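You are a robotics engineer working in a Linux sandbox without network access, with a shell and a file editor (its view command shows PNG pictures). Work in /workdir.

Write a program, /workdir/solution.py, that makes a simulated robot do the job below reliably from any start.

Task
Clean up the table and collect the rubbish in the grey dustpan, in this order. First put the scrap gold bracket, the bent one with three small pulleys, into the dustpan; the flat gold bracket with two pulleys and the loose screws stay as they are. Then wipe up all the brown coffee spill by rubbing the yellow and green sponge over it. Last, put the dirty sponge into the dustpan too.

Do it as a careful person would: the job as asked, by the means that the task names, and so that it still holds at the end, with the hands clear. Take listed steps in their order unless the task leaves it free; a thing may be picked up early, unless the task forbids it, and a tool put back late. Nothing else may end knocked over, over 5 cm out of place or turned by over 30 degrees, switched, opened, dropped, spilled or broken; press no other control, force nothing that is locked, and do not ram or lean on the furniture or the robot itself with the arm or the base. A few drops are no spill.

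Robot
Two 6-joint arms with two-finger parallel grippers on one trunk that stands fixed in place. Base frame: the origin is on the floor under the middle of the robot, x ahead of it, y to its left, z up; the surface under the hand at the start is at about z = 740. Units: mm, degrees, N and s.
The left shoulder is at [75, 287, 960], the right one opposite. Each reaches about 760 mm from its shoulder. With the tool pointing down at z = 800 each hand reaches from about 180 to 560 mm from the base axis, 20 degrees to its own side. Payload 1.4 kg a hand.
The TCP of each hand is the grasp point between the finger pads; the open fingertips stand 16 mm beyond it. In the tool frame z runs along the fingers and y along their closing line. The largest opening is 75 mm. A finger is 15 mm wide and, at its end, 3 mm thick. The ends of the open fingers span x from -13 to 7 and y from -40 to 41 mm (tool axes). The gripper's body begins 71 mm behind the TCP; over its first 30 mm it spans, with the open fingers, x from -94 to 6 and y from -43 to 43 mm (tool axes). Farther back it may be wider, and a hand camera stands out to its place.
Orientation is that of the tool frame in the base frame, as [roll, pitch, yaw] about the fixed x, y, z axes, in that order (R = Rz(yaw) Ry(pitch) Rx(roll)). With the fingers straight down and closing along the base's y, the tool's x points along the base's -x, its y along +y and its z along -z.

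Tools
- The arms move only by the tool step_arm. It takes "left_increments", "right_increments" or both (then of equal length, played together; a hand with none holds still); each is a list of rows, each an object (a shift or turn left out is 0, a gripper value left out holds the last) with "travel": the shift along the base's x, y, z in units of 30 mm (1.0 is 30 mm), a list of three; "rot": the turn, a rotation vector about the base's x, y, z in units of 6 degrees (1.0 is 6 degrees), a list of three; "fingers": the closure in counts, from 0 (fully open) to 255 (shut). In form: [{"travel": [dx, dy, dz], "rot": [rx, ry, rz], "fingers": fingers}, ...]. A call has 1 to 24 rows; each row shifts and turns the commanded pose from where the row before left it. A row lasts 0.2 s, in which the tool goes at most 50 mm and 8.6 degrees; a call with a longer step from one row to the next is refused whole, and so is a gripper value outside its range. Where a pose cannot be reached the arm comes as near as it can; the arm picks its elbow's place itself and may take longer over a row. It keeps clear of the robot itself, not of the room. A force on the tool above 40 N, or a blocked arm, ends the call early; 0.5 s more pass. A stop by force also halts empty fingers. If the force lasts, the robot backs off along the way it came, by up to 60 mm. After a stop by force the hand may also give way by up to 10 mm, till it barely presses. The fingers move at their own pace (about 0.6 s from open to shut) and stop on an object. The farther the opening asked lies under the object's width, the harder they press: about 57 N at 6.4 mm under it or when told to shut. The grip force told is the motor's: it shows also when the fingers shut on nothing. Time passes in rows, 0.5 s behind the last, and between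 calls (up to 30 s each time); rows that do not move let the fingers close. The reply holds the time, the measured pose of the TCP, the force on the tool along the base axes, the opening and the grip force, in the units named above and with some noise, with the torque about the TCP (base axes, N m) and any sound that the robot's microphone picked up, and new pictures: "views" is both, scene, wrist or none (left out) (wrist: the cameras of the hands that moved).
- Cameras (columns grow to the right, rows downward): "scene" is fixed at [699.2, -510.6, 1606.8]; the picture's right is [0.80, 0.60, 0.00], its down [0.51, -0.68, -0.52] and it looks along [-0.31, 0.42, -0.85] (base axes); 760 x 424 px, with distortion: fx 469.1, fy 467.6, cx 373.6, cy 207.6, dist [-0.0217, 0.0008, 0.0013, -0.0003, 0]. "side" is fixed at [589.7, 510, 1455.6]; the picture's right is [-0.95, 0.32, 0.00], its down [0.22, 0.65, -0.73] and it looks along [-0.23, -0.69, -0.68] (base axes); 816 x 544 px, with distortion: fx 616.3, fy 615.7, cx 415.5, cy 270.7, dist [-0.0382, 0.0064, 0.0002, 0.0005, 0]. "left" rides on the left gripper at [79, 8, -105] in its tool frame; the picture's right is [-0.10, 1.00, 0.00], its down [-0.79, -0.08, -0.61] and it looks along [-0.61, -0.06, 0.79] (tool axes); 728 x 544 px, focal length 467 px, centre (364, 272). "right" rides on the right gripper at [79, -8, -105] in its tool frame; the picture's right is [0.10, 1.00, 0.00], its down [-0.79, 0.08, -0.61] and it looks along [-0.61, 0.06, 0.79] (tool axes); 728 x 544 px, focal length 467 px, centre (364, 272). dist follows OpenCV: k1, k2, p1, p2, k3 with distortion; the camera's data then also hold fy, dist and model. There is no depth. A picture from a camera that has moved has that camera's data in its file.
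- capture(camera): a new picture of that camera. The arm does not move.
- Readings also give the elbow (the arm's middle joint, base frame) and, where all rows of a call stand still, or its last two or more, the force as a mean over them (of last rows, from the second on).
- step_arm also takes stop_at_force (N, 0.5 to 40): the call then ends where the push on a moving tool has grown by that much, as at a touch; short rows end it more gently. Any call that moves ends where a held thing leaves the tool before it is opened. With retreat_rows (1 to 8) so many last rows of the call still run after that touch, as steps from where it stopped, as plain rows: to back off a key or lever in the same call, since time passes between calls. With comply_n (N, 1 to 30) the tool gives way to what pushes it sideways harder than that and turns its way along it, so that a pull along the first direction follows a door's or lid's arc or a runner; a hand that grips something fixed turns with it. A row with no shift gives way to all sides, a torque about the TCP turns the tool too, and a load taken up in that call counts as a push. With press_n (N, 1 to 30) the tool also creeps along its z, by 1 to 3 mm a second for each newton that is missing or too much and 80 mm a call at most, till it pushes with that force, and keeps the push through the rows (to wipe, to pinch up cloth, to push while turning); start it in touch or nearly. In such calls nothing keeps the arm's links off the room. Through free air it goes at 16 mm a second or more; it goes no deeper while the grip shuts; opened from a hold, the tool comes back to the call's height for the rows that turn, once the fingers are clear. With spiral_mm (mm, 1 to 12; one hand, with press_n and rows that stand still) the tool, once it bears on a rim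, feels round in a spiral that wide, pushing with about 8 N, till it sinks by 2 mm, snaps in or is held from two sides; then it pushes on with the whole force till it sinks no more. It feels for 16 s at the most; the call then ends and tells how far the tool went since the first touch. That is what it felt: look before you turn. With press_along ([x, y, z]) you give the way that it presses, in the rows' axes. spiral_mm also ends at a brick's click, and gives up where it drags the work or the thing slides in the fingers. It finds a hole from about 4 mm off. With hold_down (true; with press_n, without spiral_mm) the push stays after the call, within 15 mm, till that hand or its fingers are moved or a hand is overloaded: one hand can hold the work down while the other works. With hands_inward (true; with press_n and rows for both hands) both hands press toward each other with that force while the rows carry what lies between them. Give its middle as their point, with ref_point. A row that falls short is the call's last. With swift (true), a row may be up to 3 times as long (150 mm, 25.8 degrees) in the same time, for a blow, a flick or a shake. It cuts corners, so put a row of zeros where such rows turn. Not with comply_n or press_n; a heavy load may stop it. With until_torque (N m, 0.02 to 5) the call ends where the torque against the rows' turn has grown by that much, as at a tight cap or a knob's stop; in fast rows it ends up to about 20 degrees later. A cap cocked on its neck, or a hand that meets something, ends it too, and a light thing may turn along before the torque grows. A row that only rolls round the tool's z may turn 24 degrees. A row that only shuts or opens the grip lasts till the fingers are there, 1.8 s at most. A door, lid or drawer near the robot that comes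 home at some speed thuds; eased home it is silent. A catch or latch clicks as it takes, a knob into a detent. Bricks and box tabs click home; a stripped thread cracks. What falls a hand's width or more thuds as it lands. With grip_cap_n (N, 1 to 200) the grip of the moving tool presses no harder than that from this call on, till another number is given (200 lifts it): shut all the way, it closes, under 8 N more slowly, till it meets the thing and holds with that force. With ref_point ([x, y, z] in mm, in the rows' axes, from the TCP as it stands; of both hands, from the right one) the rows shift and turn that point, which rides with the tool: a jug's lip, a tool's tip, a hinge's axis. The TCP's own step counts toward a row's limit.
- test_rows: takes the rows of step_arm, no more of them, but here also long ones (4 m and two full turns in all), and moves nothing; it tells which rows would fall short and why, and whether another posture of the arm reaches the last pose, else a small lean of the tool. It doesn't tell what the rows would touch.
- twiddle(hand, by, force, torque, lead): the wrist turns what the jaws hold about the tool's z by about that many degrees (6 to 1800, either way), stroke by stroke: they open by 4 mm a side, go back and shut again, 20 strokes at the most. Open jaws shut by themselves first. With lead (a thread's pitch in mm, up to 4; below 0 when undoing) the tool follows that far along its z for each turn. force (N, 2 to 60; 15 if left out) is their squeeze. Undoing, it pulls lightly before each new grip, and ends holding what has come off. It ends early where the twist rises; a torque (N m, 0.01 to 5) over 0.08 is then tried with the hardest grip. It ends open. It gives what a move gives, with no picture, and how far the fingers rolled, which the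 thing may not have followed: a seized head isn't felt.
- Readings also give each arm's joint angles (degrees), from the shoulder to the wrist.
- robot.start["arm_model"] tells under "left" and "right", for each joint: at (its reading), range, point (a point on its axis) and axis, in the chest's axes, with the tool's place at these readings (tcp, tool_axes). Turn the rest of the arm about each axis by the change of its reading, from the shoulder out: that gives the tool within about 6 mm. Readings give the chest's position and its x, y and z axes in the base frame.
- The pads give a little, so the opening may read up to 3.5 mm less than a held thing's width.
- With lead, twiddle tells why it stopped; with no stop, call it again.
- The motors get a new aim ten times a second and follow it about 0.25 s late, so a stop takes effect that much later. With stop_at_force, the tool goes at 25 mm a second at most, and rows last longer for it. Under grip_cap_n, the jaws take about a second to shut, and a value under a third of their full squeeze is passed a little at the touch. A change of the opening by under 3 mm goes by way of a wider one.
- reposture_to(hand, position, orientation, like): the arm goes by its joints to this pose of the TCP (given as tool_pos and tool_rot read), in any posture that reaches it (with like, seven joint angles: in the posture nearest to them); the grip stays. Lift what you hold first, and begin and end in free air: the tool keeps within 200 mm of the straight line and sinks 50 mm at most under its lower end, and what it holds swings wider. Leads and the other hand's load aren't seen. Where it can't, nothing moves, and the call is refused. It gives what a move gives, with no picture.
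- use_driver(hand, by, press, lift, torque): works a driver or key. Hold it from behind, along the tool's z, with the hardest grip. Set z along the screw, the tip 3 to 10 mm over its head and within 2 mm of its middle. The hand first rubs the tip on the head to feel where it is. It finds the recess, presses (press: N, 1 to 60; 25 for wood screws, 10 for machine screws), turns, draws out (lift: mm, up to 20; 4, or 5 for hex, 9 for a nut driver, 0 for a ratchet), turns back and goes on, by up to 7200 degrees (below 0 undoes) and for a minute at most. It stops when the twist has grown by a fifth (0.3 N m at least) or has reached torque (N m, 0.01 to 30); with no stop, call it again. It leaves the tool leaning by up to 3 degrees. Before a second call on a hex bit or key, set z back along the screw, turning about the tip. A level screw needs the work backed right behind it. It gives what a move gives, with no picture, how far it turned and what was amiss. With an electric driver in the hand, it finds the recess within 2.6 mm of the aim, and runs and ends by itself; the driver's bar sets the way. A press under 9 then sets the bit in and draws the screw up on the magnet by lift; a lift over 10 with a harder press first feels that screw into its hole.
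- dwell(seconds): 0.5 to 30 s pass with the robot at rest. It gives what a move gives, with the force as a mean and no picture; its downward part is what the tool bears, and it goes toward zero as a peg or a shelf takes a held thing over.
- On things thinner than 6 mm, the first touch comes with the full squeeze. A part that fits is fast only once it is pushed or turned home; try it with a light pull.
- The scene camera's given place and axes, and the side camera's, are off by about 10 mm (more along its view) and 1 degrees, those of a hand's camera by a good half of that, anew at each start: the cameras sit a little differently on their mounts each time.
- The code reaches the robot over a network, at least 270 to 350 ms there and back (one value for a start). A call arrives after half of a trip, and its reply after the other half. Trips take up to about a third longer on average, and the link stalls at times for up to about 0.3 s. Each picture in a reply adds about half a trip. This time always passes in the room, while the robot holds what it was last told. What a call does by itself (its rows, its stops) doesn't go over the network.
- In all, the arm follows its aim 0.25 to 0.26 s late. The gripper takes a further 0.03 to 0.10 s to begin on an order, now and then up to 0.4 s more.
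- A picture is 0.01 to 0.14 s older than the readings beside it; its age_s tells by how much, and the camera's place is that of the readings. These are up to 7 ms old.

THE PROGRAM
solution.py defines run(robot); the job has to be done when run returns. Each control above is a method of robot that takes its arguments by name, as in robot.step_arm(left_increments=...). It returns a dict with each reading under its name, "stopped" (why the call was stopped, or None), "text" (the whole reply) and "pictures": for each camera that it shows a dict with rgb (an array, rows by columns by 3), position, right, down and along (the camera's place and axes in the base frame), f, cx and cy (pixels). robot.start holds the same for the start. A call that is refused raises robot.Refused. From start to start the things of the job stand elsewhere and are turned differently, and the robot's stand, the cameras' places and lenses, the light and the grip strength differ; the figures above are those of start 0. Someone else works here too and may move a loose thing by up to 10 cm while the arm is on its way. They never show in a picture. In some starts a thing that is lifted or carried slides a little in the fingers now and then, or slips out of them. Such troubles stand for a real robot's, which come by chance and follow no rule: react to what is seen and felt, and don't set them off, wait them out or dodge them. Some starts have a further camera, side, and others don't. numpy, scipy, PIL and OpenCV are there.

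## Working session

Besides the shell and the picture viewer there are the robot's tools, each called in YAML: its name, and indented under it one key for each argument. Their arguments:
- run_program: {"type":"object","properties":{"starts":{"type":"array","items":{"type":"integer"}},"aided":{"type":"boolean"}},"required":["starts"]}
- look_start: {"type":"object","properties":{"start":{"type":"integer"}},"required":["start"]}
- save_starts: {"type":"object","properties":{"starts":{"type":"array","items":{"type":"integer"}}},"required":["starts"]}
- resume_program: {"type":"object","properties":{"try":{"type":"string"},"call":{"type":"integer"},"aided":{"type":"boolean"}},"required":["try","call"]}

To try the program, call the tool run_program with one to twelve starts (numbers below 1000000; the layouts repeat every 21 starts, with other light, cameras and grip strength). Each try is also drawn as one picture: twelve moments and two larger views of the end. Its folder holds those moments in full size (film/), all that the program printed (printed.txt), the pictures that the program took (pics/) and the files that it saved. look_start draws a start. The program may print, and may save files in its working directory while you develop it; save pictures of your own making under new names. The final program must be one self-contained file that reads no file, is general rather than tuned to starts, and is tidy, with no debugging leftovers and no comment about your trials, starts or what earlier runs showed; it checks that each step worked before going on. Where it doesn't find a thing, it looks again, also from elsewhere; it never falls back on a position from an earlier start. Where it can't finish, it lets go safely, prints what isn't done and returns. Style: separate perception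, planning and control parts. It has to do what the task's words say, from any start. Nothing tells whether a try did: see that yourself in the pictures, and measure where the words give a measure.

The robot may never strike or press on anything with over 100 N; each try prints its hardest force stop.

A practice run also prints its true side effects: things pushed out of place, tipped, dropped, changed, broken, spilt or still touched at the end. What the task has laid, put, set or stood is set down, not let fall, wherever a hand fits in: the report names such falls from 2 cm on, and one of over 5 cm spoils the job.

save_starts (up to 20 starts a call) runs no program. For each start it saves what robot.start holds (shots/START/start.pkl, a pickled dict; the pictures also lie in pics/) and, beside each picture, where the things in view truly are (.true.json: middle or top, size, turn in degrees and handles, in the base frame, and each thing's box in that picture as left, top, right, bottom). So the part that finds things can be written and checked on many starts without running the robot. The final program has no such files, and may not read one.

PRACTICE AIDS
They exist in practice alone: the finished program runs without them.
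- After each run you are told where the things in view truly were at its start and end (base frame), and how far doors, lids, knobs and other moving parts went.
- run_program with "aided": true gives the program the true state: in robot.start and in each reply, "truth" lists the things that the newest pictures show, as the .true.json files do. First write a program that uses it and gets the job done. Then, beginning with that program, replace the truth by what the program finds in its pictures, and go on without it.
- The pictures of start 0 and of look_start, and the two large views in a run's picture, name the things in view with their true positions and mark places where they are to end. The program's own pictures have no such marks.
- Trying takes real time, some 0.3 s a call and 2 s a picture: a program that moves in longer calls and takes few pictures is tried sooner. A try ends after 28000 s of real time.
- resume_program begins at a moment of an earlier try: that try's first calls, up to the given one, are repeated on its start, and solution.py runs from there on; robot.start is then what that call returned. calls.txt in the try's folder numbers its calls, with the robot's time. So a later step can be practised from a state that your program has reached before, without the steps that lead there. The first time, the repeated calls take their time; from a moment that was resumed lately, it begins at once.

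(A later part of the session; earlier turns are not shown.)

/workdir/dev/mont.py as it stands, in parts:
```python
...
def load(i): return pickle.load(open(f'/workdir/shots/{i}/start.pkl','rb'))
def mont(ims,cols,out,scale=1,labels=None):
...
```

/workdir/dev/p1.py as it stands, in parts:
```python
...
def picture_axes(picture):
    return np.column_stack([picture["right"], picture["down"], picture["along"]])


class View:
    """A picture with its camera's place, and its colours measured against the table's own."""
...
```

```bash
cd /workdir/dev; cat p1.py; cat t.py
```

```text
# --------------------------------------------------------------------------------------------------
# Perception
# --------------------------------------------------------------------------------------------------

def picture_axes(picture):
    return np.column_stack([picture["right"], picture["down"], picture["along"]])


class View:
    """A picture with its camera's place, and its colours measured against the table's own."""

    def __init__(self, picture, origin, axes, white=None):
        self.origin, self.axes = np.asarray(origin, float), axes
        self.focal = np.array([picture["f"], picture.get("fy", picture["f"])])
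        self.middle = np.array([picture["cx"], picture["cy"]]) - 0.5
        self.radial = np.asarray(picture.get("dist", (0.0, 0.0)), float)[:2]
        rgb = cv2.GaussianBlur(np.asarray(picture["rgb"], np.float32), (0, 0), 0.8)
        self.visible = np.zeros(rgb.shape[:2], np.uint8)
        self.visible[1:-1, 1:-1] = 1
        table = self._table_colour(rgb)
        self.white = table / table.mean() if white is None else white
        logs = np.log(rgb / self.white + 6).astype(np.float32)
        self.red = logs[..., 0] - logs[..., 1]
        self.yellow = logs[..., 1] - logs[..., 2]
        self.warm = self.red + self.yellow
        self.light = (rgb.mean(axis=2) / table.mean()).astype(np.float32)

    def _table_colour(self, rgb):
        grid = Grid(WORK_LOW, WORK_HIGH, 6.0)
        colours = self.top_down(rgb, grid)[self.top_down(self.visible, grid) > 0]
        if len(colours) < 100:
            colours = rgb[::8, ::8].reshape(-1, 3)
        light = colours.sum(axis=1)
        return np.median(colours[light >= np.median(light)], axis=0) + 1e-3

    def _stretch(self, flat):
        squared = np.minimum(np.sum(flat ** 2, axis=-1, keepdims=True), 2.0)
        return 1 + self.radial[0] * squared + self.radial[1] * squared ** 2

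    def project(self, points):
        local = (np.asarray(points, float) - self.origin) @ self.axes
        flat = local[..., :2] / np.maximum(local[..., 2:], 5.0)
        return flat * self._stretch(flat) * self.focal + self.middle

    def rays(self, pixels):
        flat = bent = (np.asarray(pixels, float) - self.middle) / self.focal
        for _ in range(3):
            flat = bent / self._stretch(flat)
        return np.concatenate([flat, np.ones_like(flat[..., :1])], axis=-1) @ self.axes.T

    def to_plane(self, pixels, z=TABLE_Z):
        rays = self.rays(pixels)
        return self.origin + rays * (z - self.origin[2]) / np.minimum(rays[..., 2:], -1e-3)

    def top_down(self, layer, grid, z=TABLE_Z):
        pixels = self.project(grid.points(z)).astype(np.float32)
        return cv2.remap(layer, pixels[..., 0], pixels[..., 1], cv2.INTER_LINEAR)

    def pixel_size(self, point):
        return (point - self.origin) @ self.axes[:, 2] / self.focal[0]

    def silhouette(self, *parts):
        """A mask of convex parts, each given by its corners."""
        mask = np.zeros_like(self.visible)
        for corners in parts:
            pixels = np.clip(self.project(corners), -4000, 4000)
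            cv2.fillConvexPoly(mask, cv2.convexHull(np.int32(pixels * 4)), 1, shift=2)
        return mask

    def hide(self, parts, margin):
        self.visible[cv2.dilate(self.silhouette(*parts), disc(margin)) > 0] = 0

    def outlines(self, mask):
        """The outline of each patch of a mask, and which of its points are true edges."""
        clear = cv2.erode(self.visible, disc(2))
        found, _ = cv2.findContours(np.uint8(mask) & self.visible, cv2.RETR_EXTERNAL,
                                    cv2.CHAIN_APPROX_NONE)
        found = [outline[:, 0] for outline in found if len(outline) >= 12]
        return [(outline, clear[outline[:, 1], outline[:, 0]] > 0) for outline in found]

    def coffee(self):
        return (self.red > 0.2) & (self.yellow > self.red) & (self.yellow < 3.5 * self.red)

    def green(self):
        return (self.red < -0.15) & (self.yellow > 0.08)

    def gold(self):
        return (self.yellow > 0.15) & (np.abs(self.red) < 0.06 + 0.18 * self.yellow)


def opened(mask, radius):
    return cv2.morphologyEx(np.uint8(mask), cv2.MORPH_OPEN, disc(radius))


def closed(mask, radius):
    return cv2.morphologyEx(np.uint8(mask), cv2.MORPH_CLOSE, disc(radius))


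def flat_area(points):
    return cv2.contourArea(np.float32(points[:, :2]))


def principal_box(points):
    """Centre, direction, length and width of an outline, along its axis of least inertia."""
    moments = cv2.moments(np.float32(points[:, :2]))
    yaw = np.degrees(np.arctan2(2 * moments["mu11"], moments["mu20"] - moments["mu02"])) / 2
    local = points @ turn("Z", yaw)
    length, width, _ = np.ptp(local, axis=0)
    return turn("Z", yaw) @ (local.min(axis=0) + local.max(axis=0)) / 2, yaw, length, width


def find_spill(view):
    """The largest puddle of coffee, together with the smaller ones round it."""
    patches = [(view.to_plane(outline), true.all())
               for outline, true in view.outlines(opened(view.coffee(), 1))]
    patches = [patch for patch in patches if in_work_area(patch[0].mean(axis=0))]
    if not patches:
        return None
    largest = max((points for points, _ in patches), key=flat_area)
    if flat_area(largest) < 300:
        return None
    patches = [p for p in patches if apart(p[0].mean(axis=0), largest.mean(axis=0)) < 70]
    points = np.vstack([points for points, _ in patches])
    outline = points[cv2.convexHull(np.float32(points[:, :2]), returnPoints=False)[:, 0]]
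    moments = cv2.moments(np.float32(outline[:, :2]))
    centre = np.array([moments["m10"] / moments["m00"], moments["m01"] / moments["m00"], TABLE_Z])
    return Spill(centre, outline, all(whole for _, whole in patches))


def fit_sponge(view, pixels, size, corner):
    """Fits a rounded box on the table to edge pixels; gives it and its mean misfit."""
    levels = np.array([view.to_plane(pixels, TABLE_Z + z) for z in np.linspace(1, size[2], 7)])
    slopes = (levels[-1] - levels[0]) / (size[2] - 1)
    core = np.array(size[:2]) / 2 - corner

    def misfit(pose):
        x, y, yaw, rise = pose
        local = ((levels + rise * slopes - [x, y, 0]) @ turn("Z", yaw))[..., :2]
        beyond = np.abs(local) - core
        distance = np.linalg.norm(np.maximum(beyond, 0), axis=-1) + np.minimum(beyond.max(-1), 0)
        return np.append(distance.min(axis=0) - corner, 0.3 * rise)

    x, y, _ = levels[3].mean(axis=0)
    best = min((least_squares(misfit, [x, y, yaw, 0.0], loss="soft_l1", max_nfev=30)
                for yaw in (0.0, 45.0, 90.0, 135.0)), key=lambda fit: fit.cost)
    x, y, yaw, rise = best.x
    centre = np.array([x, y, TABLE_Z + rise + size[2] / 2])
    return Thing(centre, yaw, size), float(np.mean(np.abs(best.fun)))


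def find_sponges(view):
    """Patches with the sponge's colours and shape, lying flat or on a long side; best first."""
    green, yellow = view.green(), view.gold() & (view.yellow > 0.3)
    length, width, height = SPONGE_SIZE
    found = []
    for outline, true in view.outlines(opened(closed(green | yellow, 2), 2)):
        points = view.to_plane(outline, TABLE_Z + height / 2)
        middle = points.mean(axis=0)
        if not in_work_area(middle) or not 2500 < flat_area(points) < 25000 or true.sum() < 20:
            continue
        greens = (cv2.fillPoly(np.zeros_like(view.visible), [outline], 1) > 0) & green
        if greens.any() and np.median(view.yellow[greens] / -view.red[greens]) > 0.9:
            continue
        pixels = outline[true][::max(1, true.sum() // 120)]
        flat, flat_misfit = fit_sponge(view, pixels, SPONGE_SIZE, SPONGE_CORNER)
        edge, edge_misfit = fit_sponge(view, pixels, (length, height, width), 2.0)
        sponge, misfit = (edge, edge_misfit) if edge_misfit < 0.5 * flat_misfit else (flat, flat_misfit)
        if misfit < 2.0 + view.pixel_size(middle):
            found.append((misfit, replace(sponge, whole=true.mean() > 0.6)))
    return [sponge for _, sponge in sorted(found, key=lambda pair: pair[0])]


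def find_brackets(view):
    """Gold patches of a bracket's size, the stoutest first."""
    foreign = cv2.dilate(opened(view.green() | view.coffee(), 1), disc(3))
    bright = view.light > 0.08
    found = []
    for outline, true in view.outlines(closed(opened(view.gold() & bright, 1), 1)):
        points = view.to_plane(outline, TABLE_Z + BRACKET_HEIGHT / 2)
        if not 350 < flat_area(points) < 3500 or foreign[outline[:, 1], outline[:, 0]].mean() > 0.25:
            continue
        centre, yaw, length, width = principal_box(points)
        inside = cv2.fillPoly(np.zeros_like(view.visible), [outline], 1) > 0
        if in_work_area(centre) and 35 < length < 120 and view.yellow[inside].mean() > 0.24:
            found.append(Thing(centre, yaw, (length, width, BRACKET_HEIGHT), bool(true.all())))
    return sorted(found, key=lambda thing: -thing.size[1])


def pan_parts():
    """The dustpan's body, handle and lip as convex parts, and a band of table round them."""
    sides = (-PAN_HALF_WIDTH, PAN_HALF_WIDTH)
    profile = ((PAN_FRONT, 0), (PAN_SLOPE, PAN_WALL), (PAN_BACK, PAN_WALL), (PAN_BACK, 0))
    body = [(x, y, z) for x, z in profile for y in sides]
    handle = [(x, y * PAN_HANDLE_HALF_WIDTH, z + rise) for x, z in ((PAN_BACK, 48), (PAN_HANDLE, 56))
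              for y, rise in ((-1, 0), (1, 0), (0, -7), (0, 7))]
    lip = [(x, y, 1) for x in (PAN_LIP, PAN_FRONT) for y in sides]
    return body, handle, lip


def find_dustpan(view):
    """Matches the dustpan's silhouette to what is bluer than the table, and its lip to the dark."""
    warm = cv2.GaussianBlur(view.warm, (0, 0), 1.0)
    grey = np.interp(warm, [-0.26, -0.18, -0.08, -0.02], [-1, 1, 1, -1]).astype(np.float32)
    grey[view.green() | view.gold()] = 0
    grey *= view.visible
    dark = np.float32(np.interp(view.light, [0.35, 0.6], [1, -1]) * view.visible)
    body, handle, lip = pan_parts()

    def masks(pose):
        pan = Dustpan(at_height(pose, TABLE_Z), pose[2])
        return view.silhouette(pan.to_base(body), pan.to_base(handle)), view.silhouette(pan.to_base(lip))

    def mismatch(pose):
        whole, front = masks(pose)
        return -(cv2.mean(grey, whole)[0] * cv2.countNonZero(whole)
                 + 0.5 * cv2.mean(dark, front)[0] * cv2.countNonZero(front))

    grid = Grid(WORK_LOW, WORK_HIGH, 6.0)
    likeness = cv2.blur(view.top_down(grey * (view.light > 0.2), grid, TABLE_Z + 15), (35, 35),
                        borderType=cv2.BORDER_CONSTANT)
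    middle = grid.xy.reshape(-1, 2)[np.argmax(likeness)]
    guesses = [np.append(middle - (PAN_FRONT + PAN_BACK) / 2 * heading(yaw)[:2], yaw)
               for yaw in range(0, 360, 15)]
    steps = np.vstack([np.zeros(3), np.diag([15.0, 15.0, 8.0])])
    best = min((minimize(mismatch, guess, method="Nelder-Mead",
                         options={"initial_simplex": guess + steps, "xatol": 0.3, "fatol": 5})
                for guess in sorted(guesses, key=mismatch)[:4]), key=lambda fit: fit.fun)
    pan = Dustpan(at_height(best.x, TABLE_Z), best.x[2])
    whole, front = (mask & view.visible for mask in masks(best.x))
    seen = grid.sample(view.top_down(view.visible, grid), pan.to_base(
        combinations(np.linspace(PAN_BACK, PAN_FRONT, 9), np.linspace(-1, 1, 9) * PAN_HALF_WIDTH, [0])))
    pan.dbg = (seen.mean(), cv2.mean(grey, whole)[0], cv2.mean(dark, front)[0])
    if seen.mean() < 0.55 or cv2.mean(grey, whole)[0] < 0.6:
        return None
    return pan


def hand_parts(opening):
    """Corners of what a hand's camera sees of its own hand, in tool axes."""
    fingers = [[(x, side * (opening / 2 + out), z) for z, least, most, thickness in FINGER_CUTS
                for x in (least, most) for out in (0, thickness)] for side in (-1, 1)]
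    return [np.array(part, float) for part in fingers] + [combinations([-94, 8], [-70, 70], [-62, -85])]


def find_fingertips(views, expected):
    """The pixels of both open fingertips: the tops of what stays dark in all the views."""
    light = np.max([view.light for view in views], axis=0)
    tips = []
    for column, row in np.int32(expected):
        left, top = column - 70, row - 50
        dark = np.uint8(light[top:top + 150, left:left + 140] < 0.62)
        _, labels, stats, _ = cv2.connectedComponentsWithStats(dark)
        if len(stats) < 2:
            return None
        rows, columns = np.nonzero(labels == 1 + np.argmax(stats[1:, cv2.CC_STAT_AREA]))
        if rows.min() == 0 or np.sum(rows == rows.min() + 12) > 30:
            return None
        tips.append((left + columns[rows < rows.min() + 4].mean(), top + rows.min() - 0.5))
    return np.array(tips)


exec(open('p0.py').read()+open('p1.py').read())
from mont import load,mont
from pan import truthof
import time
np.set_printoptions(precision=2,suppress=True,linewidth=200)
for i in range(40):
  s=load(i)
  for cam in ('scene','side'):
    c=s['pictures'][cam]; t0=time.time(); v=View(c,c['position'],picture_axes(c))
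    sp=find_spill(v); so=find_sponges(v); br=find_brackets(v); t1=time.time(); pan=find_dustpan(v)
    tb=truthof(i,'three pulley bracket'); tp=truthof(i,'dustpan'); ts=truthof(i,'sponge')
    off=(sp.centre-[462,18,740]+25)%50-25 if sp else 0
    I=lambda a:np.int32(np.rint(a[:2]))
    e0=so[0].centre-ts['centre'] if so else np.zeros(3)
    print(i,cam[:2],sp and sp.whole,'so',len(so),I(e0),so and so[0].size[2],'br',[(int(apart(b.centre-e0,tb['centre'])),int(b.size[0]),int(b.size[1])) for b in br],'pan',pan and (I(pan.origin-tp['centre']-e0).tolist(),round((pan.yaw-tp['yaw']+180)%360-180),np.round(pan.dbg,1).tolist()))
print(t1-t0,time.time()-t1)
```

```bash
cd /workdir/dev; cat base.py; cat mont.py; cat sp.py; cat pan.py | head -40
```

```text
import numpy as np, pickle, cv2, time
from scipy.spatial.transform import Rotation as Ro
from scipy.optimize import least_squares
np.set_printoptions(precision=1,suppress=True,linewidth=200)
DOWN=np.diag([-1.,1,-1])
def rz(a): return Ro.from_euler('z',a,degrees=True).as_matrix()
def ry(a): return Ro.from_euler('y',a,degrees=True).as_matrix()
def rx(a): return Ro.from_euler('x',a,degrees=True).as_matrix()
class Kin:
    def __init__(s,start,h):
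        m=start['arm_model'][h]; o=np.array(start['chest position'])
        ix=[0,1,3,4,5,6]
        s.at=np.array(m['at'])[ix]; s.rng=np.array(m['range'])[ix]; s.pt=np.array(m['point'])[ix]+o; s.ax=np.array(m['axis'])[ix]
        s.ax/=np.linalg.norm(s.ax,axis=1)[:,None]
        s.tcp=np.array(m['tcp'])+o; s.R=np.array(m['tool_axes']).T
    def fk(s,q):
        p=s.tcp.copy(); R=s.R.copy()
        for i in range(5,-1,-1):
            T=cv2.Rodrigues(s.ax[i]*np.radians(q[i]-s.at[i]))[0]
            p=T@(p-s.pt[i])+s.pt[i]; R=T@R
        return p,R
    def ik(s,p,R,q0=None):
        def f(q):
            a,b=s.fk(q); return np.r_[a-p,200*cv2.Rodrigues(b@R.T)[0].ravel()]
        r=least_squares(f,s.at if q0 is None else q0,bounds=s.rng.T)
        return r.x,np.linalg.norm(r.fun)
    def az(s,p): return np.degrees(np.arctan2(p[1]-s.pt[0,1],p[0]-s.pt[0,0]))
    def ori(s,p,tilt,roll): return rz(s.az(p))@ry(-tilt)@rz(roll)@DOWN
LOG=[]; TR=open('trace.txt','w')
class Arm:
    def __init__(s,robot,h):
        s.r=robot; s.h=h; s.k=Kin(robot.start,h); s.upd(robot.start); s.cp=s.p.copy(); s.cR=s.R.copy()
    def upd(s,o):
        h=s.h; s.o=o; s.p=np.array(o[h+'_tool_pos']); s.R=Ro.from_euler('xyz',o[h+'_tool_rot'],degrees=True).as_matrix()
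        s.f=np.array(o[h+'_ft_force']); s.w=o[h+'_width']; s.q=np.array(o[h+'_joint angles'])[[0,1,3,4,5,6]]
    def rows(s,rows,tag='',**kw):
        o=s.r.step_arm(**{s.h+'_increments':rows},**kw); s.upd(o)
        for r in rows:
            s.cp=s.cp+30*np.array(r.get('travel',[0,0,0.])); s.cR=Ro.from_rotvec(6*np.array(r.get('rot',[0,0,0.])),degrees=True).as_matrix()@s.cR
        print(tag,s.h,'t',o['t'],'p',s.p,'err',s.p-s.cp,Ro.from_matrix(s.R@s.cR.T).as_rotvec(degrees=True),'f',s.f,'w',s.w,o[s.h+'_grip_force'],'q',s.q,o['stopped'],file=TR,flush=True)
        LOG.append((tag,o)); return o
    def go(s,p,R=None,step=25,fingers=None,hold=0,tag='',**kw):
        R=s.cR if R is None else R
        d=np.array(p,float)-s.cp; w=Ro.from_matrix(R@s.cR.T).as_rotvec(degrees=True)
        n=int(max(1,np.ceil(np.linalg.norm(d)/step),np.ceil(np.linalg.norm(w)/7)))
        row={'travel':(d/n/30).tolist(),'rot':(w/n/6).tolist()}
        if fingers is not None: row['fingers']=fingers
        rows=[row]*n+[{}]*hold
        while len(rows)>24:
            k2={a:b for a,b in kw.items() if a!='views'}
            o=s.rows(rows[:24],tag,**k2); rows=rows[24:]
            if o['stopped']: return o
        return s.rows(rows,tag,**kw)
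    def sync(s): s.cp=s.p.copy(); s.cR=s.R.copy()
def truth(o,name):
    T=o['truth']
    T=T['things'] if isinstance(T,dict) and 'things' in T else T
    for t in T:
        if t['name']==name: return t
def dump():
    pickle.dump(LOG,open('log.pkl','wb'))
import pickle, json, numpy as np, cv2, glob, sys
def load(i): return pickle.load(open(f'/workdir/shots/{i}/start.pkl','rb'))
def mont(ims,cols,out,scale=1,labels=None):
    ims=[cv2.resize(im,None,fx=scale,fy=scale,interpolation=cv2.INTER_AREA if scale<1 else cv2.INTER_CUBIC) for im in ims]
    h=max(i.shape[0] for i in ims); w=max(i.shape[1] for i in ims)
    rows=(len(ims)+cols-1)//cols
    M=np.zeros((rows*h,cols*w,3),np.uint8)
    for k,im in enumerate(ims):
        if im.ndim==2: im=np.dstack([im]*3)
        im=np.ascontiguousarray(im)
        if labels is not None: cv2.putText(im,str(labels[k]),(3,16),0,0.55,(255,0,255),1,cv2.LINE_AA)
        M[k//cols*h:k//cols*h+im.shape[0],k%cols*w:k%cols*w+im.shape[1]]=im
    cv2.imwrite(out,M[...,::-1])
if __name__=='__main__':
    mont([load(i)['pictures']['scene']['rgb'] for i in range(1,13)],3,'pics/m_scene.png',0.8,list(range(1,13)))
    mont([load(i)['pictures']['side']['rgb'] for i in range(1,13)],4,'pics/m_side.png',0.58,list(range(1,13)))
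    for i in range(40):
        s=load(i)['pictures']
        print(i,s['scene']['position'],s['scene']['f'],s['side']['position'],s['side']['f'],s['left']['f'],s['left']['rgb'].shape, s['side']['rgb'].shape)
from camerr import *
def green(rgb):
    f=cv2.GaussianBlur(rgb.astype(np.float32),(0,0),1.0)+4
    return ((f[...,1]/f[...,0]>1.15)&(f[...,1]/f[...,2]>1.15)).astype(np.uint8)
def sdf(P,L,W,r):
    q=np.abs(P)-[L/2-r,W/2-r]
    return np.linalg.norm(np.maximum(q,0),axis=-1)+np.minimum(q.max(-1),0)-r
def outline(c):
    m=cv2.morphologyEx(green(c['rgb']),cv2.MORPH_OPEN,np.ones((3,3)))
    k=max(cv2.findContours(m,0,1)[0],key=cv2.contourArea)[:,0]
    k=k[(k[:,1]>3)][::3]
    return np.c_[(k[:,0]-c['cx']+.5)/c['f'],(k[:,1]-c['cy']+.5)/c['f'],np.ones(len(k))]
def res(rays,o,Rc,ctr,yaw,L,W,r,t,top=772):
    d=rays@Rc.T; Y=Ro.from_euler('z',yaw,degrees=True).as_matrix()[:2,:2]
    return np.min([sdf((o[:2]+d[:,:2]*((z-o[2])/d[:,2:])-ctr)@Y,L,W,r) for z in (top,top-t)],0)
def tips(g,c,p,R):
    out=[]
    for sy in (-1,1):
        t=proj(c,p+np.array([[5,sy*39,16]])@R.T)[0]
        x0,y0=int(t[0])-70,int(t[1])-45
        w=g[y0:y0+150,x0:x0+140]
        m=(w<(np.percentile(w,15)+np.percentile(w[:70],50))/2).astype(np.uint8)
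        n,l,st,ce=cv2.connectedComponentsWithStats(m); k=1+np.argmax(st[1:,4])
        ys,xs=np.nonzero(l==k); top=ys.min(); out.append((xs[ys<top+4].mean()+x0,top+y0-0.5))
    t=np.array(out)
    Rc=R.T@np.array([c['right'],c['down'],c['along']]).T; o=R.T@(c['position']-p)
    d=np.c_[(t[:,0]-c['cx'])/c['f'],(t[:,1]-c['cy'])/c['f'],[1,1]]@Rc.T
    d/=d[:,2:]; s=80.0/np.linalg.norm(d[1]-d[0])
    return np.array([5,0,16])-s*d.mean(0)-o
if __name__=='__main__':
  for run in (0,21):
    Lg=[o for t,o in pickle.load(open(f'../runs/004_start{run}/log.pkl','rb')) if t=='sp'][:11]
    V=[]
    g=np.max([cv2.GaussianBlur(o['pictures']['left']['rgb'].max(2),(0,0),.8) for o in Lg],0).astype(float)
    for o in Lg:
        c=o['pictures']['left']; R=Ro.from_euler('xyz',o['left_tool_rot'],degrees=True).as_matrix(); p=np.array(o['left_tool_pos'])
        V.append((outline(c),c['position'],np.array([c['right'],c['down'],c['along']]).T,p,R))
    off=tips(g,c,p,R); print('mount',off)
    def f(x):
        out=[]
        for k,(rays,o,Rc,p,R) in enumerate(V):
            e=x[4+6*k:10+6*k]; E=Ro.from_rotvec(e[:3],degrees=True).as_matrix()
            out.append(res(rays,p+e[3:]+E@(o+R@off-p),E@Rc,np.array([451,140.]),25.5,*x[:4])*96/x[0]); out.append(e[3:]*0.05)
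        return np.concatenate(out)
    r=least_squares(f,np.r_[96,66,8,6,np.zeros(6*len(V))],loss='soft_l1',f_scale=0.4)
    print(r.x[:4],np.median(abs(r.fun)))
    for k,o in enumerate(Lg): e=r.x[4+6*k:10+6*k]; print(e[:3],'tool',V[k][4].T@e[:3],'pos',e[3:],np.array(o['left_joint angles']))
from camerr import *
from scipy.optimize import minimize
from scipy.ndimage import map_coordinates
def truthof(i,name):
    for f in glob.glob(f'/workdir/shots/{i}/pics/*.true.json'):
        for t in json.load(open(f))['things']:
            if t['name']==name: return t
def edges(g):
    F,Wf,Lp,B,Wb,H,Hx,T,Tz,Rz,hw=g
    E=[[(F,-Wf,0),(F,Wf,0)],[(Lp,-Wf,3),(Lp,Wf,3)],[(B,-Wb,H),(B,Wb,H)],[(B,-Wb,0),(B,Wb,0)]]
    w=lambda x:Wb+(Wf-Wb)*(x-B)/(F-B)
    for s in (-1,1):
        E+=[[(F,s*Wf,0),(B,s*(Wb),0)],[(F,s*Wf,3),(Hx,s*w(Hx),H)],[(Hx,s*w(Hx),H),(B,s*Wb,H)],[(B,s*hw,Rz),(T,s*hw,Tz)]]
    return np.array(E,float)
def show(g):
  ims=[]
  for i,cam in ((0,'side'),(5,'side'),(3,'scene'),(16,'scene'),(1,'right'),(21,'scene')):
    c=load(i)['pictures'][cam]; t=truthof(i,'dustpan')
    gr=np.log(cv2.GaussianBlur(c['rgb'].mean(2),(0,0),1.2)+5); gx=cv2.Sobel(gr,-1,1,0); gy=cv2.Sobel(gr,-1,0,1)
    def P(x):
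        R=Ro.from_euler('z',t['yaw']+x[2]/3,degrees=True).as_matrix()
        return proj(c,edges(g)@R.T+[t['centre'][0]+x[0],t['centre'][1]+x[1],740])
    def sc(x):
        u=P(x); s=np.linspace(0.05,.95,20)[None,:,None]; p=u[:,:1]*(1-s)+u[:,1:]*s; d=u[:,1]-u[:,0]
        a=map_coordinates(gx,[p[...,1],p[...,0]],order=1); b=map_coordinates(gy,[p[...,1],p[...,0]],order=1)
        return -np.minimum(abs(a*d[:,1:]-b*d[:,:1]),0.8*np.linalg.norm(d,axis=1)[:,None]).sum()
    x=min([(a,b,0) for a in range(-36,37,3) for b in range(-36,37,3)],key=sc); x=minimize(sc,x,method='Nelder-Mead',options={'initial_simplex':np.array(x)+np.r_[np.zeros((1,3)),2*np.eye(3)]}).x
    u=P(x); lo=np.maximum(u.reshape(-1,2).min(0)-12,0).astype(int); hi=(u.reshape(-1,2).max(0)+12).astype(int); k=min(620/(hi-lo)[0],460/(hi-lo)[1])
    im=cv2.resize(c['rgb'][lo[1]:hi[1],lo[0]:hi[0]],None,fx=k,fy=k,interpolation=cv2.INTER_CUBIC)
    for a,b in (u-lo+.5)*k: cv2.line(im,tuple(a.astype(int)),tuple(b.astype(int)),(255,0,0),1,cv2.LINE_AA)
    ims.append(im)
  mont(ims,3,'../pics/a.png')
if __name__=='__main__': show([171,122,133,-60,108,55,0,-171,56,42,12])
```

View /workdir/start0/pics/000_scene.png

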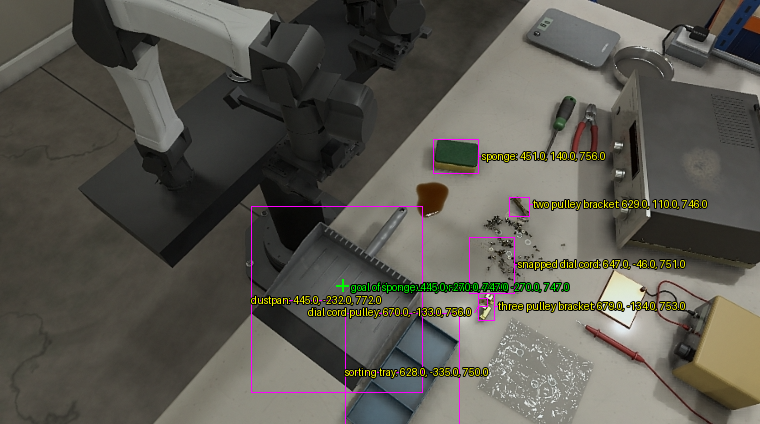

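View /workdir/start0/pics/000_side.png

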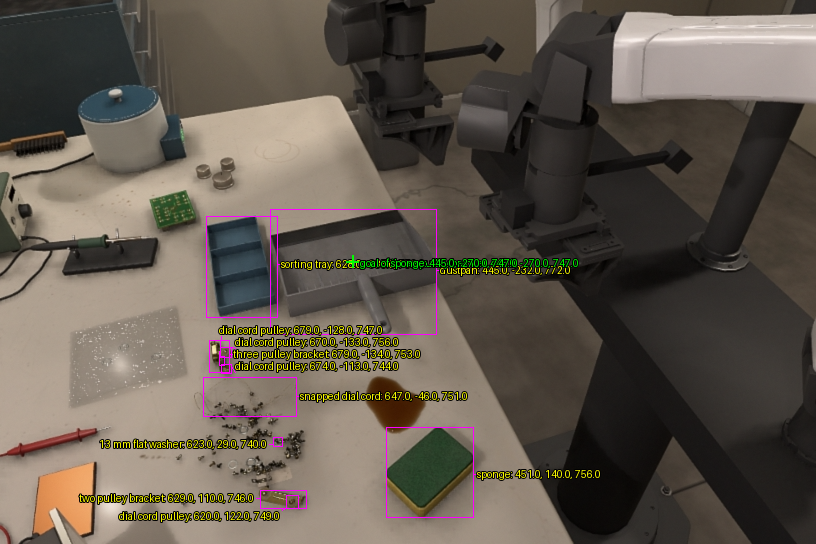

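```bash
cd /workdir/dev; cat > v1.py <<'E'
exec(open('p0.py').read()+open('p1.py').read())
from mont import load,mont
ims=[]
for i,cam in ((1,'scene'),(3,'scene'),(8,'scene'),(8,'side'),(13,'side'),(22,'scene')):
    c=load(i)['pictures'][cam]; v=View(c,c['position'],picture_axes(c))
    w=cv2.GaussianBlur(v.warm,(0,0),1.0)
    im=cv2.applyColorMap(np.uint8(np.clip((w+0.3)/0.45*255,0,255)),cv2.COLORMAP_JET)[...,::-1]
    ims+= [cv2.resize(c['rgb'],(500,300)),cv2.resize(im,(500,300))]
mont(ims,4,'pics/a.png')
E
python v1.py
```

```text
(no output)
```

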